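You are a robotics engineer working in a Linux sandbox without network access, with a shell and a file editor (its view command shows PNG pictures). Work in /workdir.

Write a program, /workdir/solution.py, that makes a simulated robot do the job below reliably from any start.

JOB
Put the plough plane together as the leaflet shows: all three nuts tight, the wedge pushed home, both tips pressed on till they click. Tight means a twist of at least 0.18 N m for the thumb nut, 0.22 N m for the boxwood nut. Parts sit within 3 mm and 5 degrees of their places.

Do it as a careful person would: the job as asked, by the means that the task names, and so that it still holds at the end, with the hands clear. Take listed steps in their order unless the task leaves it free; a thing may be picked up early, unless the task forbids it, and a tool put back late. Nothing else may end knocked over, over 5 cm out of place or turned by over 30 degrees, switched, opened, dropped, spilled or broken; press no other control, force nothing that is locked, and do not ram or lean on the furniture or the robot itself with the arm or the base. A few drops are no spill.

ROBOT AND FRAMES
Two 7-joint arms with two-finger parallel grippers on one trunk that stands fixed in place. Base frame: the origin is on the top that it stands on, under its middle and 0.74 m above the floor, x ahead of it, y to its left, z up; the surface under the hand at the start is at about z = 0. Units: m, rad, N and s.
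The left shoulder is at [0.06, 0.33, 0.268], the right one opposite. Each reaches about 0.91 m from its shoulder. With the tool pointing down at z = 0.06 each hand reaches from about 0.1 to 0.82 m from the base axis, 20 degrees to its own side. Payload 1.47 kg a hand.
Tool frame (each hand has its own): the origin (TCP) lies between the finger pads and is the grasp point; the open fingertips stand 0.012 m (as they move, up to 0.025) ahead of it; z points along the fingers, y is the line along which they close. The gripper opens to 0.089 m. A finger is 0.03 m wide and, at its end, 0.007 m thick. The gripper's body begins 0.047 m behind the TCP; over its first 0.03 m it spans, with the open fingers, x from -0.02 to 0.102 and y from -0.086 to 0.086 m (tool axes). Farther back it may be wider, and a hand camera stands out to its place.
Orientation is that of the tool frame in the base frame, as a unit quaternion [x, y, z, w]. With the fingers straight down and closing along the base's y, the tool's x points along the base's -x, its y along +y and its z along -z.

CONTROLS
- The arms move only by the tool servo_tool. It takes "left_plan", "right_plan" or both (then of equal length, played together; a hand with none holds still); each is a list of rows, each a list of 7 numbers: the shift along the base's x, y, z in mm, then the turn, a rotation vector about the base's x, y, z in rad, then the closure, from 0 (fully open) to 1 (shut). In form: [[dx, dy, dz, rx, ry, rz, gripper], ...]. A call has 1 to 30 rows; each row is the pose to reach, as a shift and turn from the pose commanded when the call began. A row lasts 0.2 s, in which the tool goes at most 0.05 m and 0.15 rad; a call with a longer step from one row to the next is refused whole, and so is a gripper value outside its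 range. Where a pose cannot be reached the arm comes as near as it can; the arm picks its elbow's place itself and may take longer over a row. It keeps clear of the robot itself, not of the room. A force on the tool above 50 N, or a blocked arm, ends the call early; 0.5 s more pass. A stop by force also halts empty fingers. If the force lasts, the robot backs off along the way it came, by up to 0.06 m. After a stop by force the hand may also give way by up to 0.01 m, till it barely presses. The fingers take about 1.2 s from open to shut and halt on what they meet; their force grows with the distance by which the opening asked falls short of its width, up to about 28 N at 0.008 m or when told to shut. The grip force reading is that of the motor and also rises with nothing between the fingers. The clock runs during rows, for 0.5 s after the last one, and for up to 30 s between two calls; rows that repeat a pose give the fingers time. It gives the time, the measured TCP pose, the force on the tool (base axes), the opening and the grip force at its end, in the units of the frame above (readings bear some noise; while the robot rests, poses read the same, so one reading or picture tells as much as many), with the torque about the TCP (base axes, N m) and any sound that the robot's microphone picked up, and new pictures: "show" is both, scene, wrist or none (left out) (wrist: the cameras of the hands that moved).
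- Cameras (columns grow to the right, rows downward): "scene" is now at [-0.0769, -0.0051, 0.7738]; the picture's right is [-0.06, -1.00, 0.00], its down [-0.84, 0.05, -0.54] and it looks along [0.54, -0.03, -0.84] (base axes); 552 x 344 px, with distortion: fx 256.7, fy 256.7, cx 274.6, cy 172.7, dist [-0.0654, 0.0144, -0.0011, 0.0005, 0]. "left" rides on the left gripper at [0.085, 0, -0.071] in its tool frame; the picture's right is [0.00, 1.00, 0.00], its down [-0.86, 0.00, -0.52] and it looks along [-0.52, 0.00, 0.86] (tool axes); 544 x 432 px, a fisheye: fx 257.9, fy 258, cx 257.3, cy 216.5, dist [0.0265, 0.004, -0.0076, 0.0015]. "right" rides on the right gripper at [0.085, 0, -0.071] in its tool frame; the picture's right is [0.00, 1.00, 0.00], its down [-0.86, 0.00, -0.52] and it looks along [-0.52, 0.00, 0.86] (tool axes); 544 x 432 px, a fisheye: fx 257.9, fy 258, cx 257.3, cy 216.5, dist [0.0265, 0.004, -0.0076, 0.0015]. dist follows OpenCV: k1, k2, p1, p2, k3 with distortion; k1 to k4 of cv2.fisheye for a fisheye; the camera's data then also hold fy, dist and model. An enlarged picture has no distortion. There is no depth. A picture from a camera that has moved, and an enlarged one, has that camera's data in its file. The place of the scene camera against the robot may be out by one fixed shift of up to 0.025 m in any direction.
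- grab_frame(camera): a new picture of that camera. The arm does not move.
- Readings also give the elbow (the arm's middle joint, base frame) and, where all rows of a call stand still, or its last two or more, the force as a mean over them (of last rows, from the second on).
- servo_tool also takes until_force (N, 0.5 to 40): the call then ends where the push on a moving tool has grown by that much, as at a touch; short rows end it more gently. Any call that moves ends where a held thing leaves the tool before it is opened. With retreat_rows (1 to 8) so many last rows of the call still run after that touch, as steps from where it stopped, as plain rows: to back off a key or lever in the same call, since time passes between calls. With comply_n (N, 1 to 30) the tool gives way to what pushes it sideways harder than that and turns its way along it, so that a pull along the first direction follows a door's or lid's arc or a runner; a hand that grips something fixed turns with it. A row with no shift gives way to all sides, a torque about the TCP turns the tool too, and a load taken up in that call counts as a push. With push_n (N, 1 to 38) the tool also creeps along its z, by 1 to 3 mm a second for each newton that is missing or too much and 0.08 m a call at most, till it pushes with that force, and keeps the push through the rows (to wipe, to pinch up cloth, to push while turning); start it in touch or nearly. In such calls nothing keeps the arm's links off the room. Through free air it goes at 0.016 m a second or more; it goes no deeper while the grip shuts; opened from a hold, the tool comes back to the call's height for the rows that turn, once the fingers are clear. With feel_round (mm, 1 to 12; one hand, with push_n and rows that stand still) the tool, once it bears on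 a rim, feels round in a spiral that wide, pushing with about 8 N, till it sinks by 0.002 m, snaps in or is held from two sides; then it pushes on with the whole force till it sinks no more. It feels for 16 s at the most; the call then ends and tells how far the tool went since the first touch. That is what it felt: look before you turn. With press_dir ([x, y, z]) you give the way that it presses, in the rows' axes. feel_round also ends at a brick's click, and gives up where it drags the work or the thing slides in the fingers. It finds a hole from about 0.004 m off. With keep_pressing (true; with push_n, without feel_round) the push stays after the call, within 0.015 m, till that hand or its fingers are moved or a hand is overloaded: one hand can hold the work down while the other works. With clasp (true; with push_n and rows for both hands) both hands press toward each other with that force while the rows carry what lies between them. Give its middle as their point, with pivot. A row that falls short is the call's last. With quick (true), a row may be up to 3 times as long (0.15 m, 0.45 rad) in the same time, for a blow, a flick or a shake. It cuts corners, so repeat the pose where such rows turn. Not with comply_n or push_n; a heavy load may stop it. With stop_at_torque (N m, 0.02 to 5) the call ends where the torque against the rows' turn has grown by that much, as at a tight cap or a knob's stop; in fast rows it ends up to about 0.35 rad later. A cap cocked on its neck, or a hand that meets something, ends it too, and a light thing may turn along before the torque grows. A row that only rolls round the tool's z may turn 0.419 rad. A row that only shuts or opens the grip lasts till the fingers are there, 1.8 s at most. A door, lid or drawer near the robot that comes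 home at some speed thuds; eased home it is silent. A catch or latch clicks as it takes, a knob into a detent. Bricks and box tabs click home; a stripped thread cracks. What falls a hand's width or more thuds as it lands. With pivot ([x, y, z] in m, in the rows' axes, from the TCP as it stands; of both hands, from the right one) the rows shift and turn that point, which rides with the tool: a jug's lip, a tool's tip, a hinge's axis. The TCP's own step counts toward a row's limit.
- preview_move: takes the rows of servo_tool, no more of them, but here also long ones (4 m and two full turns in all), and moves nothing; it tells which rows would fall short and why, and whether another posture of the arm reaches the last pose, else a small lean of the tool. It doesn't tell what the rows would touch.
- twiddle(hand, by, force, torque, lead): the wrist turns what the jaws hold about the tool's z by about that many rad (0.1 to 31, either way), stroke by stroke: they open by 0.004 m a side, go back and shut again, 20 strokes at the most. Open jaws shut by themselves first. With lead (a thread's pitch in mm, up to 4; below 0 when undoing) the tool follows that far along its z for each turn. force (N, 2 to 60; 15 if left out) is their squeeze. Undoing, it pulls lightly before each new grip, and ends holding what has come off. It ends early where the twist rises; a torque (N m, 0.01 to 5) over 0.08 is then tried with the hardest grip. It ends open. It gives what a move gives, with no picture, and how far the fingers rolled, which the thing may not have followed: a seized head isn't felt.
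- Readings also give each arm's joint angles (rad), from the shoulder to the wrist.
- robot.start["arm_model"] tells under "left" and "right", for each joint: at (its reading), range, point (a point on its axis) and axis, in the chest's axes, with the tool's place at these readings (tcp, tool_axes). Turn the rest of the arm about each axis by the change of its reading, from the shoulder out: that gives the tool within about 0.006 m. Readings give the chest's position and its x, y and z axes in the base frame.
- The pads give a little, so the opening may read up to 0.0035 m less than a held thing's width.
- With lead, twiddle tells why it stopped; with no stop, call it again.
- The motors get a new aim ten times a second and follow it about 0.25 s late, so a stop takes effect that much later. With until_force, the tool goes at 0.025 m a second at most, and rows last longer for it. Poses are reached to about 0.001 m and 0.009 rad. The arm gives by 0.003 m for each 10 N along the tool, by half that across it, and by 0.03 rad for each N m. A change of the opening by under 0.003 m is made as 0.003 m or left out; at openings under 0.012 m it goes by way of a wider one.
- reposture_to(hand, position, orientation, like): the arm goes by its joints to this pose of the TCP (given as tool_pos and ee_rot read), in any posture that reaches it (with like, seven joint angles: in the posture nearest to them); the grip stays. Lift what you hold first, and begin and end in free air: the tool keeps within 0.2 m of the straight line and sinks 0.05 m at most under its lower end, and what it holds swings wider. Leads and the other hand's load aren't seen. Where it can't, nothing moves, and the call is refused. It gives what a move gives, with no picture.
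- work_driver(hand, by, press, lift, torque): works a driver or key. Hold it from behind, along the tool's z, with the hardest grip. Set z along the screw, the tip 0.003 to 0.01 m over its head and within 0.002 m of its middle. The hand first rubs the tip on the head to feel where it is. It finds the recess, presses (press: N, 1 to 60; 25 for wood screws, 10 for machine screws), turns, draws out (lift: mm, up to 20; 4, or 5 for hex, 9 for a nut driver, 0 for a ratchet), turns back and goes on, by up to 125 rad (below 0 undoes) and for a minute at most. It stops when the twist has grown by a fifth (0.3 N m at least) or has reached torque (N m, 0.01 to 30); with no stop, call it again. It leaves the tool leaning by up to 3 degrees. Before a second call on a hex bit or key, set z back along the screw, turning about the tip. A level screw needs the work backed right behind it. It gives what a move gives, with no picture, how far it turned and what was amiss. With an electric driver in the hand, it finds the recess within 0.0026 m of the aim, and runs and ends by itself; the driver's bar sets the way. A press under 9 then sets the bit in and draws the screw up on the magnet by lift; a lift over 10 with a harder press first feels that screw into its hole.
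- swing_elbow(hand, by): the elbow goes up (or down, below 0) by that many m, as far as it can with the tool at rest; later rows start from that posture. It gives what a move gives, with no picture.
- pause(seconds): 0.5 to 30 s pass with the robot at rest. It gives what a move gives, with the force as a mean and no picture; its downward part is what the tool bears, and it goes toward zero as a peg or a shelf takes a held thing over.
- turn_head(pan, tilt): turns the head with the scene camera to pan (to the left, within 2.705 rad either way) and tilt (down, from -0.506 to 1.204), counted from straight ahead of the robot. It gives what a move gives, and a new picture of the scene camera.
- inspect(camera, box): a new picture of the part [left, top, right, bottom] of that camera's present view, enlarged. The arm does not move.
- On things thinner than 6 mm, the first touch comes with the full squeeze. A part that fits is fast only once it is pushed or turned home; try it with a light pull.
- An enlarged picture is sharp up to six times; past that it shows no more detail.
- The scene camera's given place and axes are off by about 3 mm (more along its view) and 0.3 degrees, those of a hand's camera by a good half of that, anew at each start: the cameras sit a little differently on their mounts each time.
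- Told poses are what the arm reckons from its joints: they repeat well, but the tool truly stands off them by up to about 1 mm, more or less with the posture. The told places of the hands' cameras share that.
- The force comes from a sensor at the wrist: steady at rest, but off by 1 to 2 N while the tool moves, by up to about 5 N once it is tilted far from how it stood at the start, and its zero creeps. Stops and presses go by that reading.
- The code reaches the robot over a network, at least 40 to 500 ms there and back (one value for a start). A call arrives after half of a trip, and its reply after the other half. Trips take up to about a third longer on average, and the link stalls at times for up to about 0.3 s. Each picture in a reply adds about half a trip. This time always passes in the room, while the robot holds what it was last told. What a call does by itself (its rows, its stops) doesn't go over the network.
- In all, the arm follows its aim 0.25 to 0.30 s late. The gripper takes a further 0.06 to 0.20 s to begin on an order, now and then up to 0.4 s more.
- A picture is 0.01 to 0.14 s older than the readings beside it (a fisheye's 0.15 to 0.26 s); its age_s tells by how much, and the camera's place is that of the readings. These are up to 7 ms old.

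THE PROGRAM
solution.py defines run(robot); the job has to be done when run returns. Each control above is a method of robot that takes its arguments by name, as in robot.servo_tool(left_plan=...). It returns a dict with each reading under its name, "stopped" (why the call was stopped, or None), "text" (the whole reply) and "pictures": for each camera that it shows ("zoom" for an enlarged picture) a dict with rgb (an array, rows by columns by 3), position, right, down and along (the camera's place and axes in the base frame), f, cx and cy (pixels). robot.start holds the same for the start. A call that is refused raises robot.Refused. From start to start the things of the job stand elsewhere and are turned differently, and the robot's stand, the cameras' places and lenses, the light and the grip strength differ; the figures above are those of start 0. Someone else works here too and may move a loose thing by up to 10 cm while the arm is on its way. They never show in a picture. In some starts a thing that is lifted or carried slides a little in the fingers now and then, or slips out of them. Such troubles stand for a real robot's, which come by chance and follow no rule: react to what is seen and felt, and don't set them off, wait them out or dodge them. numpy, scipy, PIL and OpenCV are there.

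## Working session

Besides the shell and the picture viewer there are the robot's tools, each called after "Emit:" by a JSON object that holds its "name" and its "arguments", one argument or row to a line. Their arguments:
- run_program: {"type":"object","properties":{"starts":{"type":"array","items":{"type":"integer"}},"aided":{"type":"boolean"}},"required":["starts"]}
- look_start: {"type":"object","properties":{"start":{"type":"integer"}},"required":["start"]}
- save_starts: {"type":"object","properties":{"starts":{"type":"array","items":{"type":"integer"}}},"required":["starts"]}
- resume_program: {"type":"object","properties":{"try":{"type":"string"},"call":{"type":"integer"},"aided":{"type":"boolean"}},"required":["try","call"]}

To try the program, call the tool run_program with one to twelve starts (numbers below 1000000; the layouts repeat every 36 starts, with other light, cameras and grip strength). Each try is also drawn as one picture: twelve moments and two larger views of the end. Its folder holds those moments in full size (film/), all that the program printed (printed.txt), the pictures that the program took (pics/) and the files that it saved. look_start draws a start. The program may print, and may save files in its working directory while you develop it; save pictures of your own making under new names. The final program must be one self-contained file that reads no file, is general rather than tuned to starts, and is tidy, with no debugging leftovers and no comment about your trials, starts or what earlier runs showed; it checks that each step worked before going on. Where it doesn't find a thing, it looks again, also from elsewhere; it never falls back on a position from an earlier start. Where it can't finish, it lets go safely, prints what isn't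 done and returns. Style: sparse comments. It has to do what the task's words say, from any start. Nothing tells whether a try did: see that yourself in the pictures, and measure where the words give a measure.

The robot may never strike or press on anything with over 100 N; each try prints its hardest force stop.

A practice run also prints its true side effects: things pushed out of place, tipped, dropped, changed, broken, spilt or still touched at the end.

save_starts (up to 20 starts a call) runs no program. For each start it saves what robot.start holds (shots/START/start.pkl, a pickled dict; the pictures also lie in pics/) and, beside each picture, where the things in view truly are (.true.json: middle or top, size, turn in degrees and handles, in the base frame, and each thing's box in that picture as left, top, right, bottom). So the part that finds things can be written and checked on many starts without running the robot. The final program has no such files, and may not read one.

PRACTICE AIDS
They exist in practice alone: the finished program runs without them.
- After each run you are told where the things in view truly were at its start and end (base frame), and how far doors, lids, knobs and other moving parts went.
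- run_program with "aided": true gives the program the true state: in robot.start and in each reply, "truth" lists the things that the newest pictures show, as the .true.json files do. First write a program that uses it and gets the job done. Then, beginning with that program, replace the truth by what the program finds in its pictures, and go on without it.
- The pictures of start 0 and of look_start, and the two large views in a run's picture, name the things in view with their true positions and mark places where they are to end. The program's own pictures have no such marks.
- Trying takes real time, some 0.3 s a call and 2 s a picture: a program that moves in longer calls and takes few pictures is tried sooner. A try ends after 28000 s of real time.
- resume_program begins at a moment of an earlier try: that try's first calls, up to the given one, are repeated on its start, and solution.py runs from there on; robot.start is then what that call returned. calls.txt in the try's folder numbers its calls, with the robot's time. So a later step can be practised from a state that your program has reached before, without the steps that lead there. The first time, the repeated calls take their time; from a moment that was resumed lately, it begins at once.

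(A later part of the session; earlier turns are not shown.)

```bash
cd /workdir && cat dev/d_shape.py dev/e_parts.py
```

```text
# ---------------------------------------------------------------- shapes and their fit to pictures

class Shape:
    """Faces that hide what lies behind them and edges that show in a picture; sizes are given in mm."""

    def __init__(self):
        self.faces, self.edges = [], []

    def face(self, *corners):
        c = np.array(corners) * MM
        self.faces += [(c[0], a, b) for a, b in zip(c[1:], c[2:])]

    def edge(self, a, b, n1, n2, sharp=True):
        self.edges.append([np.array(a) * MM, np.array(b) * MM, unit(n1), unit(n2), np.full(3, float(sharp))])

    def prism(self, outline, z0, z1, foot=True):
        """An upright prism on an anticlockwise outline."""
        low, high = (np.c_[outline, np.full(len(outline), float(z))] for z in (z0, z1))
        sides = unit(np.cross(np.roll(low, -1, 0) - low, UP))
        for i in range(len(low)):
            k = (i + 1) % len(low)
            self.face(low[i], low[k], high[k], high[i])
            self.face(high.mean(0), high[i], high[k])
            self.face(low.mean(0), low[k], low[i])
            self.edge(high[i], high[k], sides[i], UP)
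            self.edge(low[i], high[i], sides[i], sides[i - 1], sides[i] @ sides[i - 1] < 0.8)
            if foot:
                self.edge(low[i], low[k], sides[i], -UP)
        return self

    def box(self, x0, x1, y0, y1, z0, z1, foot=True):
        return self.prism([(x0, y0), (x1, y0), (x1, y1), (x0, y1)], z0, z1, foot)

    def lathe(self, profile, x=0.0, y=0.0, faint=(), n=32):
        """A turned part; its profile of (radius, height) runs up the outside and over the top."""
        out = np.array([level(a) for a in np.arange(n) * 2 * np.pi / n])
        mid = unit(out + np.roll(out, -1, 0))
        rings = [out * r * 1.003 + [x, y, z] for r, z in profile]
        normals = [unit(mid * (z1 - z0) - UP * (r1 - r0)) for (r0, z0), (r1, z1) in zip(profile, profile[1:])]
        for j, ring in enumerate(rings):
            for i in range(n):
                k = (i + 1) % n
                if j < len(normals):
                    self.face(ring[i], ring[k], rings[j + 1][k], rings[j + 1][i])
                    if profile[j + 1][1] > profile[j][1] + 0.05:
                        self.edge(ring[i], rings[j + 1][i], normals[j][i], normals[j][i - 1], False)
                if profile[j][0] > 0:
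                    self.edge(ring[i], ring[k], normals[max(j - 1, 0)][i], normals[min(j, len(normals) - 1)][i], j not in faint)
        return self

    def mark(self, points, normal):
        """A closed line on a face."""
        for a, b in zip(points, np.roll(points, -1, 0)):
            self.edge(a, b, normal, normal)
        return self

    def bore(self, x, y, top, radius):
        for z, normal in ((top, UP), (0, -UP)):
            self.mark([level(a) * radius * 1.003 + [x, y, z] for a in np.arange(32) * np.pi / 16], normal)
        return self

    def done(self):
        self.faces, self.edges = np.array(self.faces), np.array(self.edges)
        return self

    def samples(self, eye, spacing):
        """Points and directions along the edges that can show from `eye`."""
        a, b, n1, n2, sharp = self.edges.transpose(1, 0, 2)
        view = unit(eye - (a + b) / 2)
        f1, f2 = (view * n1).sum(1), (view * n2).sum(1)
        shows = ((f1 * f2 < 0) | ((sharp[:, 0] > 0) & (np.maximum(f1, f2) > 0.1))) & (norm(b - a) > 1e-5)
        counts = np.where(shows, np.maximum(1, np.round(norm(b - a) / spacing)), 0).astype(int)
        index = np.repeat(np.arange(len(a)), counts)
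        t = (np.arange(len(index)) - np.repeat(np.cumsum(counts) - counts, counts) + 0.5) / counts[index]
        self.picked = index, t  #DBG
        return a[index] + t[:, None] * (b - a)[index], unit(b - a)[index]


def hidden(eye, points, faces, slack=0.0004):
    """Which points lie behind one of the triangles."""
    a, b, c = (faces - eye).transpose(1, 0, 2)
    volume = (a * np.cross(b, c)).sum(1)
    keep = np.abs(volume) > 1e-14
    planes = [(np.cross(u, v)[keep] / volume[keep, None]).astype(np.float32) for u, v in ((a, b), (b, c), (c, a))]
    d = points - eye
    d = (d * (1 - slack / norm(d))[:, None]).astype(np.float32)
    u, v, w = (d @ x.T for x in planes)
    return ((u >= 0) & (v >= 0) & (w >= 0) & (u + v + w > 1)).any(1)


class View:
    """A picture with its camera."""

    def __init__(self, picture, blockers=()):
        self.rgb = picture["rgb"]
        axes = Rotation.from_matrix(np.array([picture["right"], picture["down"], picture["along"]]).T).as_matrix()
        self.told = self.pose = Pose(picture["position"], axes)
        self.f = vec(picture["f"], picture.get("fy", picture["f"]))
        self.centre = vec(picture["cx"], picture["cy"])
        self.model, self.dist = picture.get("model"), picture.get("dist")
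        self.blockers = list(blockers)
        self.cache = {}

    def project(self, points):
        v = self.pose.inv()(points)
        n = v[..., :2] / np.maximum(v[..., 2:], 1e-3)
        r = np.maximum(norm(n), 1e-9)[..., None]
        if self.model == "fisheye":
            a = np.arctan(r)
            n = n / r * a * (1 + sum(k * a ** (2 * i + 2) for i, k in enumerate(self.dist)))
        elif self.model:
            r = np.minimum(r, 1.6)
            n = n * (1 + self.dist[0] * r ** 2 + self.dist[1] * r ** 4)
        return n * self.f + self.centre

    def inside(self, uv, border=2):
        height, width = self.rgb.shape[:2]
        ok = ((uv >= border) & (uv <= vec(width, height) - 1 - border)).all(-1)
        return ok & (norm(uv - self.centre) < 265) if self.model == "fisheye" else ok

    def pixel(self, point):
        """The size of a pixel at this point."""
        v = self.pose.inv()(point)
        return (norm(v) if self.model == "fisheye" else v[2]) / self.f[0]

    def gradients(self):
        if "gradients" not in self.cache:
            image = cv2.GaussianBlur(self.rgb.astype(np.float32), (0, 0), 1.1)
            grey = image.mean(2, keepdims=True)
            image = grey + 2.0 * (image - grey)
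            scale = 16 * np.sqrt(cv2.GaussianBlur(grey, (0, 0), 6) + 10)[..., None]
            gx, gy = (cv2.Sobel(image, cv2.CV_32F, dx, 1 - dx, ksize=3) / scale for dx in (1, 0))
            self.cache["gradients"] = gx, gy, max(0.05, 2.5 * np.median(np.sqrt((gx ** 2 + gy ** 2).sum(2))))
        return self.cache["gradients"]


class Outline:
    """A shape's edges in one view, and where the picture has edges across them."""

    def __init__(self, view, shape, pose, reach, others=(), focus=None):
        pixel = view.pixel(pose(shape.edges[:, 0].mean(0)))
        points, along = shape.samples(pose.inv()(view.pose.p), max(0.0008, 4 * pixel))
        points, along = pose(points), along @ pose.m.T
        uv = view.project(points)
        keep = view.inside(uv, 4)
        if focus is not None:
            keep &= focus(pose.inv()(points))
        for thing, place in [(shape, pose), *others, *view.blockers]:
            if keep.any():
                keep[keep] = ~hidden(place.inv()(view.pose.p), place.inv()(points[keep]), thing.faces)
        self.picked = [x[keep] for x in shape.picked]  #DBG
        self.view, self.points, self.uv, self.pixel = view, points[keep], uv[keep], pixel
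        tangent = unit(view.project(self.points + 1e-4 * along[keep]) - self.uv)
        self.normal = tangent[:, ::-1] * [1, -1]
        self.pull = np.stack([((view.project(self.points + 1e-5 * e) - self.uv) * self.normal).sum(1) / 1e-5
                              for e in np.eye(3)], 1)
        self.span = int(np.clip(1.2 * reach / pixel, 5, 150))
        offsets = np.arange(-self.span, self.span + 1)
        self.peak = self.where = np.zeros((0, len(offsets)))
        if not keep.any():
            return
        gx, gy, floor = view.gradients()
        across = alongside = 0
        for side in (-1.5, 0, 1.5):
            at = (self.uv + side * tangent)[:, None] + offsets[:, None] * self.normal[:, None]
            x, y = (cv2.remap(g, at.astype(np.float32), None, cv2.INTER_CUBIC) for g in (gx, gy))
            across = across + x * self.normal[:, :1, None] + y * self.normal[:, 1:, None]
            alongside = alongside + x * tangent[:, :1, None] + y * tangent[:, 1:, None]
        r, stray = norm(across) / 3, norm(alongside) / 3
        before, after = np.roll(r, 1, 1), np.roll(r, -1, 1)
        top = (r > before) & (r >= after) & (r > floor) & (stray < 0.5 * r) & (np.abs(offsets) < self.span)
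        self.peak = top * r / (r + 3 * floor)
        self.where = offsets + top * 0.5 * (before - after) / np.minimum(before - 2 * r + after, -1e-6)

    def jacobian(self, about):
        return np.c_[self.pull, np.cross(self.points - about, self.pull)]

    def scores(self, shifts, tolerance):
        """Edge evidence for each row of shifts (pixels along the normals)."""
        soft = ndimage.maximum_filter1d(self.peak, 2 * int(tolerance / 2) + 1, 1)
        soft = ndimage.gaussian_filter1d(soft, max(0.6, tolerance / 2), 1)
        index = np.clip(np.rint(shifts).astype(int) + self.span, 0, 2 * self.span)
        return soft[np.arange(len(soft)), index].sum(1)

    def match(self, shift, sigma):
        """The likely offset of each edge point, and the trust in it."""
        w = self.peak * np.exp(-0.5 * ((self.where - shift[:, None]) / sigma) ** 2)
        total = w.sum(1)
        return (w * self.where).sum(1) / np.maximum(total, 1e-9), total / (total + 0.15)

    def support(self):
        return ((self.peak > 0) & (np.abs(self.where) < max(1.3, 0.00025 / self.pixel))).any(1)


def settle(outlines, jacobians, prior, start, widest):
    """Least squares on the edges, with a window that narrows; `prior` is the spread of each unknown."""
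    x = np.array(start, float)
    for share in (1, 0.7, 0.5, 0.35, 0.25, 0.15, 0, 0):
        a, b = np.diag(1 / np.array(prior) ** 2), np.zeros(len(x))
        for o, jac in zip(outlines, jacobians):
            sigma = max(1.2, 0.00015 / o.pixel, share * widest / o.pixel)
            target, trust = o.match(jac @ x, sigma)
            weighted = jac.T * trust * 0.3 / max(1.0, 0.00015 / o.pixel) ** 2
            a, b = a + weighted @ jac, b + weighted @ target
        x = np.linalg.solve(a, b)
    return x, np.linalg.inv(a)


def best_of(fits):
    return max(fits, key=lambda pair: pair[1], default=(None, 0.0))


def fit(views, shape, pose, reach=0.004, spin=0.0, rise=0.0, rock=0.0, others=(), focus=None, axes=None):
    """The pose at which the shape's edges lie on the pictures' edges, and the share of them that do.

    The search covers `reach` sideways and `spin` in yaw; `rise` and `rock` are the spreads of height and tilt.
    """
    axes = np.eye(3) if axes is None else axes
    basis = np.kron(np.eye(2), axes)
    prior = np.maximum(vec(reach, reach, rise, *np.broadcast_to(rock, 2), spin), 1e-6)
    for stage in range(3):
        outlines = [Outline(v, shape, pose, 0.002, others, focus) for v in views]
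        points = np.vstack([o.points for o in outlines])
        if len(points) < 12:
            return pose, 0.0
        about = points.mean(0) if spin else pose.p
        lever = np.sqrt((norm(points - about) ** 2).mean())
        start, cell = np.zeros(6), max(reach / 10, spin * lever / 10)
        if stage == 0:
            outlines = [Outline(v, shape, pose, 1.4 * reach + 1.5 * spin * lever, others, focus) for v in views]
        outlines = [o for o in outlines if len(o.points)]
        jacobians = [o.jacobian(about) @ basis for o in outlines]
        if stage == 0:
            side = np.linspace(-reach, reach, 2 * int(round(reach / cell)) + 1)
            turns = np.linspace(-spin, spin, 2 * int(round(spin * lever / cell)) + 1)
            tries = np.insert(grid(side, side, turns), [2, 2, 2], 0, 1)
            start = tries[np.argmax(sum(o.scores(tries @ j.T, cell / o.pixel) for o, j in zip(outlines, jacobians)))]
        x, _ = settle(outlines, jacobians, prior, start, (1.5 * cell, 0.0005, 0.0003)[stage])
        x = basis @ x
        pose = pose.turned(x[3:], about).shifted(x[:3])
    support = np.concatenate([Outline(v, shape, pose, 0.001, others, focus).support() for v in views])
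    return pose, support.mean() if len(support) >= 12 else 0.0


# ---------------------------------------------------------------- the parts, measured in mm

WALL = 0.456
LEAFLET_LEAN = np.radians(30)
ARM_X = 0.060
ARM_TOP = 0.113
COLLAR_SEAT = 0.038
STOCK_SEAT = COLLAR_SEAT + 0.012
STOCK_TOP = STOCK_SEAT + 0.030
TIP_SEAT = 0.105
FENCE_BOXES = [([-.123, -.037, 0], [.123, .077, .020]), ([-.1, -.016, 0], [.1, .059, .038])]
RACK_BOXES = [([-.03, -.03, 0], [.14, .03, .008]), ([.105, -.026, 0], [.115, .026, .017])]
PEGS = [Pose([x, 0, 0.017]) for x in (0, 0.055)]
POST = [(7.95, 38), (7.95, 79.5), (7.6, 80), (7.6, 100), (7.95, 101.1), (5.95, 105.1), (4.45, 105.1), (4.45, 113), (0, 113)]


def fence_shape():
    s = Shape().box(-122.4, 122.4, -36.1, 76.4, 0, 19.3).box(-100, 100, 13.8, 58.2, 19.3, 27.7)
    s.box(-100, 100, 40.3, 58.2, 27.7, 32.3, foot=False)
    for x in (-60, 60):
        s.box(x - 15.8, x + 15.8, -15.6, 15.8, 19.3, 38).lathe(POST, x, faint=(2, 3), n=20)
    return s.done()


def rack_shape():
    s = Shape().box(-30, 140, -30, 30, 0, 8).box(105, 115, -26, 26, 8, 17)
    for x in (0, 55):
        s.lathe([(7.25, 8), (7.25, 23), (0, 23)], x, n=20)
    return s.done()


def leaflet_shape():
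    s, top = Shape(), 265
    corners = [(-210, 0, 0), (210, 0, 0), (210, top * np.tan(LEAFLET_LEAN), top), (-210, top * np.tan(LEAFLET_LEAN), top)]
    s.face(*corners)
    return s.mark(corners, [0, -np.cos(LEAFLET_LEAN), np.sin(LEAFLET_LEAN)]).done()


def stock_shape():
    s = Shape().box(-7.5, 7.5, -22, 22, 0, 27)
    s.prism([(-100, 22), (-100, -11), (-89, -22), (-7.5, -22), (-7.5, 22)], 0, 30)
    s.prism([(7.5, 22), (7.5, -22), (89, -22), (100, -11), (100, 22)], 0, 30)
    s.box(-98, -18, 22, 36, 13.5, 16.5).box(2, 98, 22, 36, 13.5, 16.5)
    s.bore(-60, 2, 30, 8.4).bore(60, 2, 30, 8.4).lathe([(3, 27), (3, 39.2), (2.2, 40), (0, 40)], 0, -2, n=16)
    s.mark([(18, -22, 9), (40, -22, 9), (40, -22, 21), (18, -22, 21)], [0, -1, 0])
    return s.prism([(40, -22), (49.5, -32), (51.5, -30), (44, -22)], 10, 20).done()


def wedge_shape():
    head = [(36.8 + 10.3 * np.cos(a), 10.3 * np.sin(a)) for a in np.radians(np.arange(-150, 151, 30))]
    return Shape().prism([(-47, -4.68), (20.6, -9.1), (20.6, -6.2), *head, (20.6, 6.2), (20.6, 9.1), (-47, 4.68)], 0, 11).done()


def hand_shape(width):
    s, half, tip = Shape(), width / 2 / MM, finger_reach(width) / MM
    for side in (1, -1):
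        for x, y0, y1, z0, z1 in ((15.3, -0.3, 7.3, tip - 38, tip + .3), (9.5, 7, 14, tip - 38, tip - 13), (17, 3, 32, -60, tip - 37)):
            s.box(-x, x, *sorted([side * (half + y0), side * (half + y1)]), z0, z1)
    return s.box(-31, 31, -50, 50, -100, -47).done()


def fingertip_shape(width):
    """The lines along which the hand's own camera sees the fingertips end."""
    s, half, tip = Shape().box(0, 1, 0, 1, -90, -89), width / 2 / MM, finger_reach(width) / MM
    s.edges = []
    for side in (1, -1):
        for ends in (((-12, 0, -.3), (12, 0, -.3)), ((-15, 0, 3), (-15, 0, 28)), ((15, 2.5, .3), (15, 6, .3)), ((15, 7.1, 1.5), (15, 7.1, 10))):
            s.edge(*[(x + 0.7, side * (half + y), tip - z - 2.2) for x, y, z in ends], [1, 0, -1], [1, 0, -1])
    return s.done()


def ring(profile, faint=()):
    return Shape().lathe(profile + profile[:1] * (profile[0][0] > 0), faint=faint).done()


class Kind:
    """A kind of part: its shape, its bulk as boxes or a drum, and its grips.

    A grip is the point between the pads, the way the camera then faces (None: any), the width and the
    height of the fingertips, all in the part's own frame. Rough grips do for moving it aside. Pinches do
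    when it has fallen over: a point, the line along which the fingers close, and the width.
    """

    def __init__(self, name, colour, shape, grips, pinches, boxes=(), rough=(), reversible=False):
        self.name, self.shape, self.colour, self.reversible = name, shape, colour, reversible
        self.pinches = [(vec(*point) * MM, axis, width * MM) for point, axis, width in pinches]
        self.grips, self.rough = ([(vec(x, y, 0) * MM, yaw, width * MM, low * MM) for x, y, yaw, width, low in rows]
                                  for rows in (grips, rough))
        self.boxes = [(vec(*box[::2]) * MM, vec(*box[1::2]) * MM) for box in boxes]
        self.corners = corners = np.unique(shape.faces.reshape(-1, 3), axis=0)
        self.round = not boxes
        self.height = corners[:, 2].max()
        self.middle = (corners.min(0) + corners.max(0)) / 2
        self.radius = norm((corners - self.middle)[:, :2]).max()

    def distance(self, pose, points):
        if self.round:
            local = pose.inv()(points) - self.middle
            d = np.stack([norm(local[..., :2]) - self.radius, np.abs(local[..., 2]) - self.height / 2], -1)
            return norm(np.maximum(d, 0)) + np.minimum(d.max(-1), 0)
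        return np.min([box_distance(points, pose, low, high) for low, high in self.boxes], 0)

    def balls(self):
        if self.round:
            return np.array([[*self.middle, self.radius]])
        out = []
        for low, high in self.boxes:
            size = np.sort(high - low)[1]
            spots = [np.linspace(a + min(size, b - a) / 2, b - min(size, b - a) / 2, int(np.ceil((b - a) / size - 1e-6)))
                     for a, b in zip(low, high)]
            out += [[*p, size / 2] for p in grid(*spots)]
        return np.array(out)

    @cached_property
    def toppled(self):
        """For each of DIRECTIONS that points down at first, the one that does when the part has toppled to rest."""
        volumes = np.linalg.det(self.shape.faces)
        levers, downs = self.corners - volumes @ self.shape.faces.sum(1) / 4 / volumes.sum(), DIRECTIONS
        for step in np.geomspace(0.07, 0.002, 500):
            lowest = levers[np.argmax(downs @ levers.T, 1)]
            downs = unit(downs + step * unit(np.cross(downs, np.cross(downs, lowest))))
        downs = np.c_[norm(downs[:, :2]), np.zeros(len(downs)), downs[:, 2]] if self.round else downs
        return np.where(self.reversible & (downs[:, 2:] > 0.99), -UP, downs)

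    def upset(self, downs):
        """How far from upright the part will lie, on average, if it is let go with these directions down."""
        weights = np.exp((downs @ DIRECTIONS.T - 1) / 0.015)
        return weights @ np.arccos(np.clip(-self.toppled[:, 2], -1, 1)) / weights.sum(-1)

    def laid(self, m):
        """The part with these axes, on the table at the origin."""
        return Pose(-(m @ self.middle) * [1, 1, 0] - UP * (self.corners @ m[2]).min(), m)

    @cached_property
    def falls(self):
        """The poses other than upright in which the part can come to rest."""
        downs, out = self.toppled[self.toppled[:, 2] > -0.9], []
        while len(downs):
            group = max(downs @ downs.T > 0.995, key=sum)
            if group.sum() > 0.015 * len(DIRECTIONS):
                out.append(self.laid(Rotation.align_vectors([-UP], [downs[group].mean(0)])[0].as_matrix()))
            downs = downs[~group]
        return out


def diameters(height, width):
    return [((0, 0, height), level(a), width) for a in ROUND[:12]]


DIRECTIONS = np.array([np.sqrt(1 - z * z) * level(2.4 * i) + z * UP for i, z in enumerate(np.linspace(-0.999, 0.999, 1000))])
X, Y, Z = np.eye(3)
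QUARTER = np.pi / 2
COLLAR = Kind("spacer collar", "red", ring([(8.3, 0), (18.6, 0), (18.6, 11.3), (18.0, 12), (8.3, 12)]),
              [(0, 0, None, 37.2, 4.5)], diameters(6, 37.2), reversible=True)
STOCK = Kind("stock", "red", stock_shape(), [(0, 0, 0, 44, 19), (0, 0, np.pi, 44, 19)],
             [((0, 0, 3), Y, 44), ((0, 0, 26), Y, 44), ((0, 14, 15), Z, 30)],
             [(-100, 100, -22, 22, 0, 30), (-98, 98, 22, 36, 13, 17), (38, 52, -32, -22, 10, 20), (-3, 3, -5, 1, 30, 40)],
             [(0, -2, None, 6, 31.5)])
STOP = Kind("depth stop", "brass", Shape().box(-6.8, 6.8, -17.7, 26, 0, 5.7).box(-21.7, 21.7, 26, 30.6, 0, 18).bore(0, 0, 5.7, 3.75).done(),
            [(0, 28.3, -QUARTER, 43.4, 5.5), (0, 28.3, 0, 4.6, 8), (0, 28.3, np.pi, 4.6, 8), (0, 28.3, QUARTER, 43.4, 5.5)],
            [((0, 28.3, z), X, 43.4) for z in (4, 13)] + [((x, 28.3, 12), Y, 4.6) for x in (-14, 0, 14)]
            + [((0, y, 2.85), axis, width) for y in (-10, 8) for axis, width in ((X, 13.6), (Z, 5.7))],
            [(-7, 7, -18, 26, 0, 6), (-22, 22, 26, 31, 0, 18)],
            [(0, 28.3, side + turn, width, 12.5) for side in (0, np.pi) for turn, width in ((0, 4.6), (QUARTER, 43.4))]
            + [(0, y, side, 13.6, 1.5) for y in (6, -8) for side in (QUARTER, -QUARTER)])
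THUMB = Kind("thumb nut", "brass", ring([(3.3, 0), (7, 0), (7, 5), (12.95, 5), (12.95, 15), (3.3, 15)]),
             [(0, 0, None, 25.8, 6)], diameters(10, 25.8))
WASHER = Kind("brass washer", "brass", ring([(8.5, 0), (17.85, 0), (17.85, 4), (8.5, 4)]),
              [(0, 0, None, 35.6, -3)], diameters(2, 35.6), reversible=True)
NUT = Kind("boxwood nut", "yellow", ring([(8.26, 0), (19.6, 0), (19.6, 2.5), (18.8, 4), (19.8, 10), (18.5, 14), (12, 16), (8.26, 16)], (4, 6)),
           [(0, 0, None, 39.4, 3)], diameters(8, 39.4))
WEDGE = Kind("wedge", "dark", wedge_shape(), [(28, 0, np.pi, 20.6, 1.5), (28, 0, 0, 20.6, 1.5)], [((10, 0, 5.5), Z, 11)],
             [(-47, -10, -7, 7, 0, 11), (-10, 47, -10, 10, 0, 11)],
             [(x, 0, side + skew, width + 36 * abs(skew), 1.5) for skew in (0, .45, -.45) for x, width in ((0, 16), (-30, 12)) for side in (0, np.pi)],
             reversible=True)
TIP = Kind("arm tip", "white", ring([(0, 0), (7.64, 0), (7.64, 10.65), (5.92, 14.7), (0, 16.8)], (2,)),
           [(0, 0, None, 15.4, 3)], diameters(6, 15.4))
FENCE, RACK, LEAFLET = fence_shape(), rack_shape(), leaflet_shape()
POST_SHAPE = Shape().lathe(POST, faint=(2, 3)).done()
STUD = Shape().lathe([(3, 0), (3, 6.5), (2.2, 7.3), (0, 7.3)], n=16).done()
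MAST = Shape().lathe([(53, 0), (53, 46), (0, 46)], n=12).box(-125, 75, -26, 26, 81, 104).done()


class Part:
    def __init__(self, kind, pose):
        self.kind, self.pose = kind, pose
        self.held = self.fitted = False

    def distance(self, points):
        return self.kind.distance(self.pose, points)

    @property
    def fallen(self):
        return self.pose.m[2, 2] < 0.8

    @property
    def middle(self):
        return self.pose(self.kind.middle)

    @property
    def corners(self):
        return self.pose(self.kind.corners)
```

```bash
cd /workdir && cat dev/c_rig.py
```

```text
class Room:
    """What stands on and round the table."""

    def __init__(self):
        self.fence = self.rack = self.leaflet = None
        self.parts = []

    def shapes(self, *skip):
        fixed = [(FENCE, self.fence), (RACK, self.rack), (LEAFLET, self.leaflet), (MAST, Pose())]
        return [(shape, pose) for shape, pose in fixed if pose is not None and shape not in skip] + [
            (part.kind.shape, part.pose) for part in self.parts if part not in skip]

    def far_things(self, points):
        """Distance to the head's mast, the walls and the leaflet."""
        mast = [drum_distance(points, np.zeros(3), .053, .05), drum_distance(points, np.zeros(3), .046, .09),
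                box_distance(points, Pose(), [-.13, -.027, .08], [.076, .027, .105])]
        d = [np.min(mast, 0) + 0.006, rod_distance(points, [0, 0, .1], [-.17, 0, .75], .025), points[..., 0] + 0.28]
        if self.fence is not None:
            d.append(WALL - self.fence.inv()(points)[..., 1])
        if self.leaflet is not None:
            x, y, z = np.moveaxis(self.leaflet.inv()(points), -1, 0)
            slope = -y * np.cos(LEAFLET_LEAN) + z * np.sin(LEAFLET_LEAN)
            face = np.stack([np.abs(x) - .215, slope, z - .267], -1)
            d.append(norm(np.maximum(face, 0)) + np.minimum(face.max(-1), 0))
        return np.min(d, 0)

    def near_things(self, points, skip=None, table=True):
        """Distance to the table, the jig, the rack and the parts."""
        d = [points[..., 2] + (0 if table else 1)]
        if self.fence is not None:
            d += [box_distance(points, self.fence, low, high) for low, high in FENCE_BOXES]
            d += [drum_distance(points, self.fence([x, 0, 0]), .008, ARM_TOP) for x in (-ARM_X, ARM_X)]
        if self.rack is not None:
            d += [box_distance(points, self.rack, low, high) for low, high in RACK_BOXES]
            d += [drum_distance(points, self.rack(peg.p * [1, 1, 0]), .0073, .023) for peg in PEGS]
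        d += [part.distance(points) for part in self.parts if part is not skip and not part.held]
        return np.min(d, 0)


SWERVES = grid([0, -0.015, 0.015], [0, -0.015, 0.015], [0, -0.13, 0.13])


class Rig:
    """The robot, with moves that are checked against the room before they are made."""

    def __init__(self, robot):
        self.robot = robot
        self.state = dict(robot.start)
        chest = np.array(self.state["chest position"])
        self.arms = {h: Arm(self.state["arm_model"][h], chest, side) for h, side in zip(HANDS, (1, -1))}
        self.room = Room()
        self.aim = {h: self.reading(h) for h in HANDS}
        self.closure = {h: 0.0 for h in HANDS}
        self.load = {h: np.zeros((0, 4)) for h in HANDS}
        self.lens = {name: View(picture) for name, picture in self.state["pictures"].items()}
        self.lens_error = {name: np.zeros(3) for name in self.lens}
        self.least_width = {h: -1.0 for h in HANDS}
        self.clicked = False
        self.resting = {h: (arm.centres[:4], arm.radii[:4]) for h, arm in self.arms.items()}

    def call(self, name, **arguments):
        try:
            reply = getattr(self.robot, name)(**arguments)
        except self.robot.Refused as refusal:
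            raise Failed(f"{name} was refused: {refusal}")
        if "left_tool_pos" in reply:
            self.state = dict(reply)
        self.clicked |= "heard: snap" in reply["text"]
        debug_call(self, name, arguments, reply)  #DBG
        return reply

    def reading(self, h):
        return Pose(self.state[h + "_tool_pos"], Rotation.from_quat(self.state[h + "_ee_rot"]).as_matrix())

    def pose(self, h):
        """Where the tool was last sent, which is steadier than its reading."""
        return self.aim[h]

    def joints(self, h):
        return np.array(self.state[h + "_joint angles"])

    def width(self, h):
        return self.state[h + "_grip_width"]

    def force(self, h):
        return np.array(self.state[h + "_force"])

    def twist(self, h):
        return self.state[h + "_ft_torque"][2]

    def row(self, h, pose, width=None):
        if width is not None:
            self.closure[h] = float(np.clip(1 - width / OPEN, 0, 1))
        here = self.pose(h)
        return [*map(float, (pose.p - here.p) / MM), *map(float, rotvec(pose.m @ here.m.T)), self.closure[h]]

    def servo(self, h, rows, **options):
        here = self.pose(h)
        reply = self.call("servo_tool", **{h + "_plan": rows}, **options)
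        way, reading = [here] + [here.turned(row[3:6]).shifted(np.array(row[:3]) * MM) for row in rows], self.reading(h)
        self.aim[h] = reading if reply["stopped"] else way[-1]
        if "on the row" in str(reply["stopped"]):
            self.aim[h] = min((x for a, b in zip(way, way[1:]) for x in steps(a, b, 0.0002)), key=lambda x: norm(x.p - reading.p))
        off, angle = self.aim[h].gap(reading)
        if off > 0.015 or angle > 0.05:
            self.aim[h] = reading
        self.check_hold(h)
        return reply

    def check_hold(self, h):
        if self.width(h) < self.least_width[h]:
            raise Failed("the part slipped out of the fingers")

    def follow(self, h, poses, **options):
        while poses:
            here = self.pose(h)
            count = next((i for i, x in enumerate(poses[:30]) if here.gap(x)[1] > 2.8), 30)
            lead = steps(here, poses[0], 0.048, 0.145)
            batch, poses = (lead + poses[1:count])[:30], (lead + poses[1:count])[30:] + poses[count:]
            reply = self.servo(h, [self.row(h, x) for x in batch], **options)
            if reply["stopped"]:
                break
        return reply

    def move(self, h, goal, step=0.04, rest=0, **options):
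        return self.follow(h, steps(self.pose(h), goal, step) + [goal] * rest, **options)

    def shift(self, h, by, **options):
        return self.move(h, self.pose(h).shifted(by), **options)

    def grip(self, h, width):
        return self.servo(h, [self.row(h, self.pose(h), width)])

    def view(self, h, picture):
        """A hand camera's picture; its place also tells the tool's place better than the plain reading does."""
        view, tool = View(picture), self.reading(h)
        tool = self.aim[h] = tool.shifted(view.pose.p - tool(CAMERA.p))
        view.pose = view.pose.shifted(tool.m @ self.lens_error[h])
        view.blockers = [(hand_shape(self.width(h)), tool)]
        return view

    def zoom(self, camera, point, size):
        """An enlarged picture that takes in `size` round a point."""
        lens = self.lens[camera]
        lens.pose = self.pose(camera) * CAMERA if camera in HANDS else lens.told.shifted(self.lens_error[camera])
        frame = vec(*lens.rgb.shape[1::-1])
        half = np.minimum(size / 2 / lens.pixel(point), frame / 2)
        middle = np.clip(lens.project(point), half, frame - half)
        picture = self.call("inspect", camera=camera, box=[int(x) for x in (*(middle - half), *(middle + half))])["pictures"]["zoom"]
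        debug_picture(self, camera, picture)  #DBG
        if camera in HANDS:
            return self.view(camera, picture)
        view = View(picture)
        view.pose = view.pose.shifted(self.lens_error[camera])
        return view

    def turn_head(self, pan, tilt):
        self.lens["scene"] = View(self.call("turn_head", pan=pan, tilt=tilt)["pictures"]["scene"])

    def balls(self, hands=HANDS):
        """The arms and the sockets behind their feet, as far as they may hide something."""
        sockets = [[*self.arms[h].shoulder[:2] - [0.08, 0], 0.05, 0.07] for h in HANDS]
        return np.vstack([sockets, *(np.c_[self.body(h)] for h in hands)])

    def hand_points(self, h, p, m, width=None, laden=True):
        balls = hand_balls(self.width(h) if width is None else width)
        balls = np.vstack([balls, self.load[h]]) if laden else balls
        return np.einsum("nab,kb->nka", m, balls[:, :3]) + p[:, None], balls[:, 3]

    def body(self, h):
        here = self.pose(h)
        points, radii = self.hand_points(h, *stacked([here]))
        return np.vstack([self.arms[h].balls(self.joints(h))[0], points[0]]), np.r_[self.arms[h].radii, radii]

    def clearance(self, h, q, width=None, other=True):
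        """Least room to spare for each posture, leaving out the small things that the fingers work among.

        The other arm counts as it stands or, without `other`, as it will when it is parked.
        """
        arm = self.arms[h]
        links = arm.balls(q)
        hand, radii = self.hand_points(h, *arm.forward(q), width)
        points, radii = np.concatenate([links[:, 4:], hand], 1), np.r_[arm.radii[4:], radii]
        room = [(self.room.far_things(points) - radii).min(1),
                (self.room.near_things(links[:, 7:]) - arm.radii[7:]).min(1)]
        outer = 12
        own = norm(points[:, outer:, None] - links[:, None, :7]) - radii[outer:, None] - arm.radii[:7]
        room.append(own.min((1, 2)))
        centres, sizes = self.body(opposite(h)) if other else self.resting[opposite(h)]
        big = sizes > 0.007
        room.append((norm(points[:, :, None] - centres[big]) - radii[:, None] - sizes[big]).min((1, 2)) - 0.01)
        return np.min(room, 0)

    def way_clearance(self, h, p, m):
        points, radii = self.hand_points(h, p, m)
        return (self.room.near_things(points) - radii).min(1)

    def hand_clearance(self, h, p, m, width, skip=None):
        """Room to spare between the bare hand and what stands on the table, which itself may be grazed."""
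        points, radii = self.hand_points(h, p, m, width, False)
        spare = (self.room.near_things(points, skip, False) - radii).min(1)
        return np.where((points[..., 2] - radii).min(1) > -0.0015, spare, -1.0)

    def trace(self, h, q, poses):
        """The postures that the servo would pass through, or None if it would fall short."""
        arm, out = self.arms[h], []
        for x in poses:
            new, miss = arm.solve(q, x.p, x.m[None], steps=5)
            if miss[0] > 1e-3 or not arm.within(new)[0] or np.abs(new - q).max() > 0.6:
                return None
            q = new
            out.append(new[0])
        return np.array(out)

    def safe(self, h, q, margin=0.012):
        if q is None:
            return False
        now = self.clearance(h, self.joints(h))[0]
        return self.clearance(h, q).min() >= min(margin, now - 0.006)

    def climb(self, h, pose, q):
        """For each of some heights, the steps that get hand and load there; they swerve where the arm is cramped."""
        arm, path, out = self.arms[h], [], {}
        points, radii = self.hand_points(h, *stacked([pose]))
        bottom = (points[0, :, 2] - radii).min()
        for height in (.05, .14, .22, .3):
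            while bottom < height - 0.005:
                for swerves in (SWERVES[:1], SWERVES):
                    options = [pose.shifted([x, y, 0.02]).turned(UP * turn) for x, y, turn in swerves]
                    postures, miss = arm.solve(np.tile(q, (len(options), 1)), *stacked(options), steps=5)
                    cost = (6 * np.maximum(0, 0.028 - self.clearance(h, postures)) + 0.3 * np.maximum(0, 0.75 - postures[:, 3])
                            + 20 * miss + norm(swerves * [1, 1, 0.1]))
                    if cost[0] < 0.012:
                        break
                    for share in (0.5, 1):
                        cost[1:] += self.way_clearance(h, *stacked([pose.toward(x, share) for x in options]))[1:] < 0.002
                pose, q, bottom = options[np.argmin(cost)], postures[np.argmin(cost)], bottom + 0.02
                path.append(pose)
            out[height] = list(path) or [pose]
        return out

    def plan(self, h, goal, then=()):
        """Legs that lead clear of everything to the goal, in a posture that also allows the poses in `then`."""
        arm, here, q0 = self.arms[h], self.pose(h), self.joints(h)
        sequel = [x for a, b in zip([goal, *then], then) for x in steps(a, b, 0.03, 0.3)]
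        if here.gap(goal)[0] < 0.09 and here.gap(goal)[1] < 0.5 and norm((goal.p - here.p)[:2]) < 0.015:
            path = steps(here, goal)
            if self.safe(h, self.trace(h, q0, path + sequel)):
                return [("servo", path)]
        starts = {}
        for height, rise in self.climb(h, here, q0).items():
            first = self.trace(h, q0, rise)
            if self.safe(h, first):
                starts[height] = rise[-1], hastened(here, rise), first[-1]
        ends = {height: (rise[-1], hastened(rise[-1], rise[-2::-1] + [goal]))
                for height, rise in self.climb(h, goal, arm.postures([goal])[0][0]).items()}
        pairs = sorted(((a, b) for a in starts for b in ends), key=lambda pair: sum(pair) + 0.1 * abs(pair[0] - pair[1]))
        for by_joints in (False, True):
            for a, b in pairs:
                (start, rise, q), (end, fall) = starts[a], ends[b]
                for swivel in (0.0, 0.45, -0.45, 0.9) if by_joints else (0.0,):
                    q1, sound = arm.postures([end], swivel)
                    if not sound[0]:
                        continue
                    sweep = np.linspace(q, q1[0], 60)
                    p, m = arm.forward(sweep)
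                    t = np.linspace(0, 1, len(p))[:, None]
                    line = start.p + t * (end.p - start.p)
                    if by_joints:
                        if (self.way_clearance(h, p, m).min() > 0.04 and norm(p - line).max() < 0.19 and self.safe(h, sweep, 0.015)
                                and self.safe(h, self.trace(h, q1, fall + sequel))):
                            return [("servo", rise), ("joints", end, q1[0]), ("servo", fall)]
                        continue
                    for track in (line, p + (1 - t) * (start.p - p[0])):
                        track[:, 2] = np.maximum(track[:, 2], line[:, 2])
                        if self.way_clearance(h, track, m).min() < 0.012:
                            continue
                        path = rise + thinned([Pose(*x) for x in zip(track, m)]) + fall
                        trace = self.trace(h, q0, path + sequel)
                        if self.safe(h, trace) and abs(trace[len(path) - 1, 2]) < 0.9:
                            return [("servo", path)]
        return None

    def travel(self, h, goal, then=(), legs=None):
        for attempt in range(3):
            legs = legs if legs and not attempt else self.plan(h, goal, then)
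            if legs is None:
                raise Awkward(f"the {h} arm has no clear way")
            for kind, *leg in legs:
                if kind == "joints":
                    reply = self.call("reposture_to", hand=h, position=leg[0].p.tolist(), like=leg[1].tolist(),
                                      orientation=Rotation.from_matrix(leg[0].m).as_quat().tolist())
                    self.aim[h] = self.reading(h)
                    self.check_hold(h)
                elif len(legs) == 1 or self.pose(h).gap(leg[0][-1])[0] > 0.003:
                    reply = self.follow(h, leg[0])
                else:
                    continue
                if reply["stopped"]:
                    break
            off, angle = self.reading(h).gap(goal)
            if off < 0.004 and angle < 0.03:
                return
        raise Failed(f"the {h} hand did not arrive")


def opposite(h):
    return HANDS[h == "left"]


def steps(a, b, step=0.045, turn=0.135):
    off, angle = a.gap(b)
    n = int(np.ceil(max(off / step, angle / turn, 1e-6)))
    return [a.toward(b, i / n) for i in range(1, n + 1)]


def hastened(start, poses):
    """The same path, with short steps in one straight line joined in pairs."""
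    out = [start]
    for x, after in zip(poses, poses[1:]):
        if max(out[-1].toward(after, 0.5).gap(x)) > 1e-5 or out[-1].gap(after)[0] > 0.045 or out[-1].gap(after)[1] > 0.14:
            out.append(x)
    return out[1:] + poses[-1:]


def thinned(poses):
    """The same path in even steps that each fit one row."""
    cost = np.cumsum([0] + [max(np.array(a.gap(b)) / (0.044, 0.132)) + 1e-9 for a, b in zip(poses, poses[1:])])
    marks = np.interp(np.linspace(0, cost[-1], int(cost[-1]) + 2)[1:], cost, np.arange(len(poses)))
    return [poses[min(int(t), len(poses) - 2)].toward(poses[min(int(t), len(poses) - 2) + 1], t - min(int(t), len(poses) - 2))
            for t in marks]
```

```bash
cd /workdir && cat dev/f_find.py dev/g_plan.py
```

```text
# ---------------------------------------------------------------- finding things

class Chart:
    """What the pictures from one place show, laid out on the table's plane."""

    def __init__(self, views, middle, half, cell, things=(), balls=()):
        self.views, self.eye, self.cell = views, views[0].pose.p, cell
        n = int(np.ceil(half / cell / 2))
        self.size = 4 * n
        self.corner = middle[:2] - 2 * n * cell
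        axis = (4 * np.arange(n) + 1.5) * cell
        ground = grid(self.corner[0] + axis, self.corner[1] + axis, [0]).reshape(n, n, 3)
        image, best = np.zeros((self.size, self.size, 3), np.float32), np.zeros((self.size, self.size), np.float32)
        for view in views:
            uv = view.project(ground)
            frame = vec(*view.rgb.shape[1::-1])
            inner = np.minimum(uv, frame - 1 - uv).min(-1) * view.inside(uv)
            blur = 0.4 * cell / view.pixel(middle)
            rgb = cv2.GaussianBlur(view.rgb, (0, 0), blur) if blur > 0.5 else view.rgb
            uv, inner = (cv2.resize(x.astype(np.float32), best.shape) for x in (uv, inner))
            inner[cv2.erode(inner, np.ones((7, 7))) <= 0] = 0
            image[inner > best] = np.log(cv2.remap(rgb, uv, None, cv2.INTER_LINEAR)[inner > best] + 8.0)
            best = np.maximum(best, inner)
        self.open = (best > 0) & ~self.cover([*things, *views[0].blockers], balls)
        self.edges = self.directions(image) * (cv2.erode(best, np.ones((7, 7))) > 0)
        r, g, b = np.moveaxis(image - self.background(image), -1, 0)
        light = (r + g + b) / 3
        tints = {"red": r - g > 0.16, "yellow": (g - b > 0.13) & (r - g < 0.22),
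                 "white": (light > 0.22) & (g - b < 0.16), "dark": (light < -0.28) & (r - g < 0.14)}
        tints["brass"] = tints["yellow"] | tints["white"]
        self.tint = {name: mask & self.open for name, mask in tints.items()}

    def background(self, image):
        size = (max(8, int(self.size * self.cell / 0.006)),) * 2
        small, seen = (cv2.resize(x, size, interpolation=cv2.INTER_AREA) for x in (image, self.open.astype(np.float32)))
        seen = seen > 0.99
        ground = usual = np.median(small[seen], 0) if seen.any() else np.zeros(3)
        for limit in (0.5, 0.25, 0.15):
            d = small - ground
            weight = (seen & (np.abs(d.mean(2)) < limit) & (np.ptp(d, axis=2) < 0.2)).astype(np.float32)[..., None]
            total, share = (ndimage.gaussian_filter(x, (5, 5, 0)) for x in (small * weight, weight))
            ground = (total + 0.002 * usual) / (share + 0.002)
        return cv2.resize(ground.astype(np.float32), self.open.shape)

    @staticmethod
    def directions(image):
        """For eight directions, how clearly an edge runs that way near each cell."""
        gx, gy = (cv2.Sobel(cv2.GaussianBlur(image, (0, 0), 0.7), cv2.CV_32F, dy, 1 - dy) / 8 for dy in (0, 1))
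        xx, yy, xy = (gx * gx).sum(2), (gy * gy).sum(2), (gx * gy).sum(2)
        strength, normal = np.sqrt(xx + yy), 0.5 * np.arctan2(2 * xy, xx - yy)
        strength = np.maximum(strength - 0.02, 0) / (strength + 0.05)
        return np.array([cv2.GaussianBlur(cv2.dilate(strength * np.maximum(0, -np.cos(2 * (normal - a))) ** 2, np.ones((2, 2))), (0, 0), 0.8)
                         for a in np.arange(8, dtype=np.float32) * np.float32(np.pi / 8)])

    def cells(self, points):
        """Where the sight lines through these points meet the table."""
        stretch = self.eye[2] / np.maximum(self.eye[2] - points[..., 2:], 0.03 * self.eye[2])
        return (self.eye[:2] + (points[..., :2] - self.eye[:2]) * stretch - self.corner) / self.cell

    def cover(self, things, balls=()):
        mask = np.zeros((self.size, self.size), np.uint8)
        patches = [face for shape, pose in things for face in pose(shape.faces)]
        for ball in balls:
            across = Rotation.align_vectors([ball[:3] - self.eye], [UP])[0].apply([level(a) for a in ROUND[::2]])
            patches += [ball[:3] + 1.1 * ball[3] * across] * bool(norm(ball[:3] - self.eye) > 2 * ball[3])
        for patch in patches:
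            if patch[:, 2].min() < self.eye[2]:
                cv2.fillConvexPoly(mask, np.rint(self.cells(patch)[:, ::-1]).astype(np.int32), 1)
        return mask > 0

    def spots(self, mask, grow):
        near = cv2.dilate(mask.astype(np.uint8), np.ones((2 * int(grow / self.cell) + 1,) * 2))
        found = np.argwhere(near[::2, ::2]) * 2 * self.cell + self.corner
        return np.c_[found, np.zeros(len(found))]

    def scan(self, shape, rests, spots, count, apart):
        """The most promising poses of a shape that lies in one of these ways at one of these spots."""
        if not len(spots):
            return []
        best, which = np.zeros(len(spots)), np.zeros(len(spots), int)
        groups = np.unique(np.floor(spots[:, :2] / (0.3 * self.eye[2])) @ [1000, 1], return_inverse=True)[1]
        for group in range(groups.max() + 1):
            chosen = np.flatnonzero(groups == group)
            centre = spots[chosen].mean(0)
            offsets = ((spots[chosen] - centre)[:, :2] / self.cell).astype(np.float32)
            for i, rest in enumerate(rests):
                pose = rest.shifted(centre)
                points, along = shape.samples(pose.inv()(self.eye), 4 * self.cell)
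                every = len(points) // 100 + 1
                points, along = pose(points[::every]), along[::every] @ pose.m.T
                at = self.cells(points)
                way = self.cells(points + 1e-4 * along) - at
                layer = np.rint(np.arctan2(way[:, 1], way[:, 0]) * 8 / np.pi).astype(int) % 8
                stretch = (self.eye[2] / (self.eye[2] - points[:, 2:])).astype(np.float32)
                at = np.clip((at + 0.5).astype(np.float32) + offsets[:, None] * stretch, 0, self.size - 1).astype(np.int32)
                seen = self.open[at[..., 0], at[..., 1]]
                score = (self.edges[layer, at[..., 0], at[..., 1]] * seen).sum(1) / np.maximum(seen.sum(1), 0.7 * len(points))
                better = chosen[score > best[chosen]]
                which[better], best[better] = i, score[score > best[chosen]]
        out = []
        while len(out) < count and best.max() > 0.12:
            i = np.argmax(best)
            out.append(rests[which[i]].shifted(spots[i]))
            self.scores = getattr(self, 'scores', []) + [best[i]]  #DBG
            best[norm(spots - spots[i]) < apart] = 0
        return out

    def facing(self, point, radius):
        """The pictures that are needed to take in this place."""
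        room = [np.minimum(uv, vec(*v.rgb.shape[1::-1]) - uv).min() * v.pixel(point) for v in self.views for uv in [v.project(point)]]
        order = np.argsort(room)[::-1]
        return [self.views[i] for i in (order[:1] if max(room) > radius else order[:3]) if room[i] > -radius]


def turns(count, middle=(0, 0, 0)):
    return [flat([0, 0, 0], a) * Pose(-np.array(middle) * [1, 1, 0]) for a in np.arange(count) * 2 * np.pi / count]


def fixture(chart, shape, rests, spots, things=(), rise=0.0):
    """The best pose of a large fixed thing, and its support."""
    size = norm(np.ptp(shape.faces.reshape(-1, 3), axis=0)) / 2
    return best_of(fit(chart.facing(pose.p, size), shape, pose, 3 * chart.cell, 3 * chart.cell / size, rise, others=things)
                   for pose in chart.scan(shape, rests, spots, 3, 0.02))


def propped(kind):
    """The ways in which a part may lie with one side, or all of it, on something else."""
    out = []
    for rest in turns(24, kind.middle):
        out += [rest.shifted(UP * z) for z in (0.008, 0.016)]
        for tilted in (rest.turned(level(a) * tilt, np.zeros(3)) for a in ROUND[::3] for tilt in (0.25, 0.48)):
            out.append(tilted.shifted(-UP * tilted(kind.corners)[:, 2].min()))
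    return out


def candidates(chart, room, kind, count, loose=False):
    """Poses at which a part of this kind may lie, each with its merit."""
    spots = chart.spots(cv2.erode(chart.tint[kind.colour].astype(np.uint8), np.ones((2, 2))), 0.012)
    spots = spots[room.far_things(spots) > 0.005]
    if not loose:
        spots = spots[room.near_things(spots + 0.003 * UP, table=False) > 0.004]
    rests = propped(kind) if loose else turns(1 if kind.round else int(2.5 * kind.radius / chart.cell), kind.middle)
    out = []
    for pose in chart.scan(kind.shape, rests, spots, count, 0.004 if loose else 0.012):
        views = chart.facing(pose(kind.middle), kind.radius)
        pose, support = fit(views, kind.shape, pose, 3 * chart.cell, 0 if kind.round else 3 * chart.cell / kind.radius,
                            0.004 * loose, 0.15 * loose, room.shapes())
        patch = chart.cover([(kind.shape, pose)])
        seen = (patch & chart.open).sum() / max(1, patch.sum())
        if room.near_things(pose(kind.corners)).min() > -0.005:
            out.append(((support - 0.08 * loose) * min(1.0, 0.4 + seen), kind, pose, chart))
    return out


def detect(views, middle, half, wanted, room, balls=()):
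    """Add to the room the parts, at most so many of each kind, that these pictures show."""
    charts, pool, found = {}, [], []
    things = room.shapes(RACK)
    for kind, count in wanted.items():
        cell = 0.0025 if kind is STOCK else 0.0012
        if cell not in charts:
            charts[cell] = Chart(views, middle, half, cell, things, balls)
        pool += candidates(charts[cell], room, kind, 2 * count + 4)
    for late in (False, True):
        if late and STOP in wanted:
            pool += candidates(charts[0.0012], room, STOP, 4, True)
        for merit, kind, pose, chart in sorted(pool, key=lambda c: -c[0] - 3 * c[1].radius):
            if merit < (0.5 if late else 0.62 if kind is not STOP else 9) or sum(p.kind is kind for p in found) >= wanted[kind]:
                continue
            patch = chart.cover([(kind.shape, pose)])
            share = chart.tint[kind.colour][patch].sum() / max((patch & chart.open).sum(), 0.5 * patch.sum(), 1)
            note('cand', kind.name, pose.p, round(merit, 2), round(share, 2))  #DBG
            if share > (0.18 if kind is TIP else 0.35):
                found.append(Part(kind, pose))
                found[-1].support = merit  #DBG
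                for other in charts.values():
                    taken = cv2.dilate(other.cover([(kind.shape, pose)]).astype(np.uint8), np.ones((3, 3))) > 0
                    other.tint = {name: mask & ~taken for name, mask in other.tint.items()}
    room.parts += found
    return found


# ---------------------------------------------------------------- choosing grips

SLACK = 0.008
STANCES = [(lean, 0) for lean in (0, .15, .3, .5, .7, .9, 1.1, -.25, -.5)] + [(0, edge) for edge in (.006, -.006, .011, -.011)]


class Grasp:
    """A hand and its pose in the frame of the part that it takes."""

    def __init__(self, hand, grip, floor, yaw, lean, edge):
        point, _, self.width, low = grip
        m = pointing(yaw, lean)
        self.hand, self.stance, self.askew = hand, (id(grip), lean, edge), abs(lean) + 50 * abs(edge)
        edge -= 0.015 * np.clip(lean / 0.8, -1, 1)
        height = max(low, floor + np.clip(low, 0.0003, 0.0015) + (0.015 - abs(edge)) * abs(np.sin(lean)))
        self.tool = Pose(point + UP * height - m @ [edge, 0, finger_reach(self.width)], m)


def backed(pose, by=0.045):
    """The pose from which a hand comes down to this one."""
    return pose.shifted(unit(UP - pose.m[:, 2]) * by)


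def rate(rig, h, poses, width, skip=None):
    """How awkward each pose is for this hand; infinite where it cannot go."""
    cost = np.full(len(poses), np.inf)
    p, m = stacked(poses)
    spare = np.minimum(*(rig.hand_clearance(h, p + unit(UP - m[:, :, 2]) * d, m, width, skip) for d in (0, 0.015)))
    for swivel in (0.0, 0.45, -0.45, 0.9):
        todo = np.flatnonzero((spare > 0) & (cost > 0.6 * abs(swivel) + 0.5))
        if len(todo):
            q, sound = rig.arms[h].postures([poses[i] for i in todo], swivel)
            todo, q = todo[sound], q[sound]
        if len(todo):
            room = rig.clearance(h, q, width, other=False)
            price = (0.12 * q[:, 6] ** 2 + 0.6 * abs(swivel) + 20 * np.maximum(0, 0.04 - room)
                     + 2 * np.maximum(0, 0.9 - q[:, 3]) + np.where(room < 0.014, np.inf, 0))
            cost[todo] = np.minimum(cost[todo], price)
    return cost + 300 * np.maximum(0, 0.005 - spare)


def blind(room, part, poses):
    """Whether something hides the part from the camera of a hand that is about to come down to each pose."""
    eyes = np.array([backed(x)(CAMERA.p) for x in poses])
    lines = part.middle + np.linspace(0.1, 0.7, 13)[:, None, None] * (eyes - part.middle)
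    return room.near_things(lines, part).min(0) < 0.002


def grasps(rig, part, grips, stances, hands=HANDS):
    """The workable grasps on a part, each with its cost."""
    out, floor = [], -part.pose.p[2] if part.kind is WASHER else 0.0
    for h in hands:
        walled = 0.4 * (rig.room.fence.inv()(rig.arms[h].shoulder)[1] > 0.15)
        for rank, grip in enumerate(grips):
            options = [Grasp(h, grip, floor, yaw, *stance) for yaw in (ROUND if grip[1] is None else [grip[1]]) for stance in stances]
            poses = [part.pose * g.tool for g in options]
            costs = rate(rig, h, poses, grip[2] + SLACK, part) + 1.2 * blind(rig.room, part, poses)
            out += [(cost + walled + 0.15 * rank + 1.5 * g.askew, g) for cost, g in zip(costs, options) if cost < np.inf]
    return sorted(out, key=lambda pair: pair[0])
```

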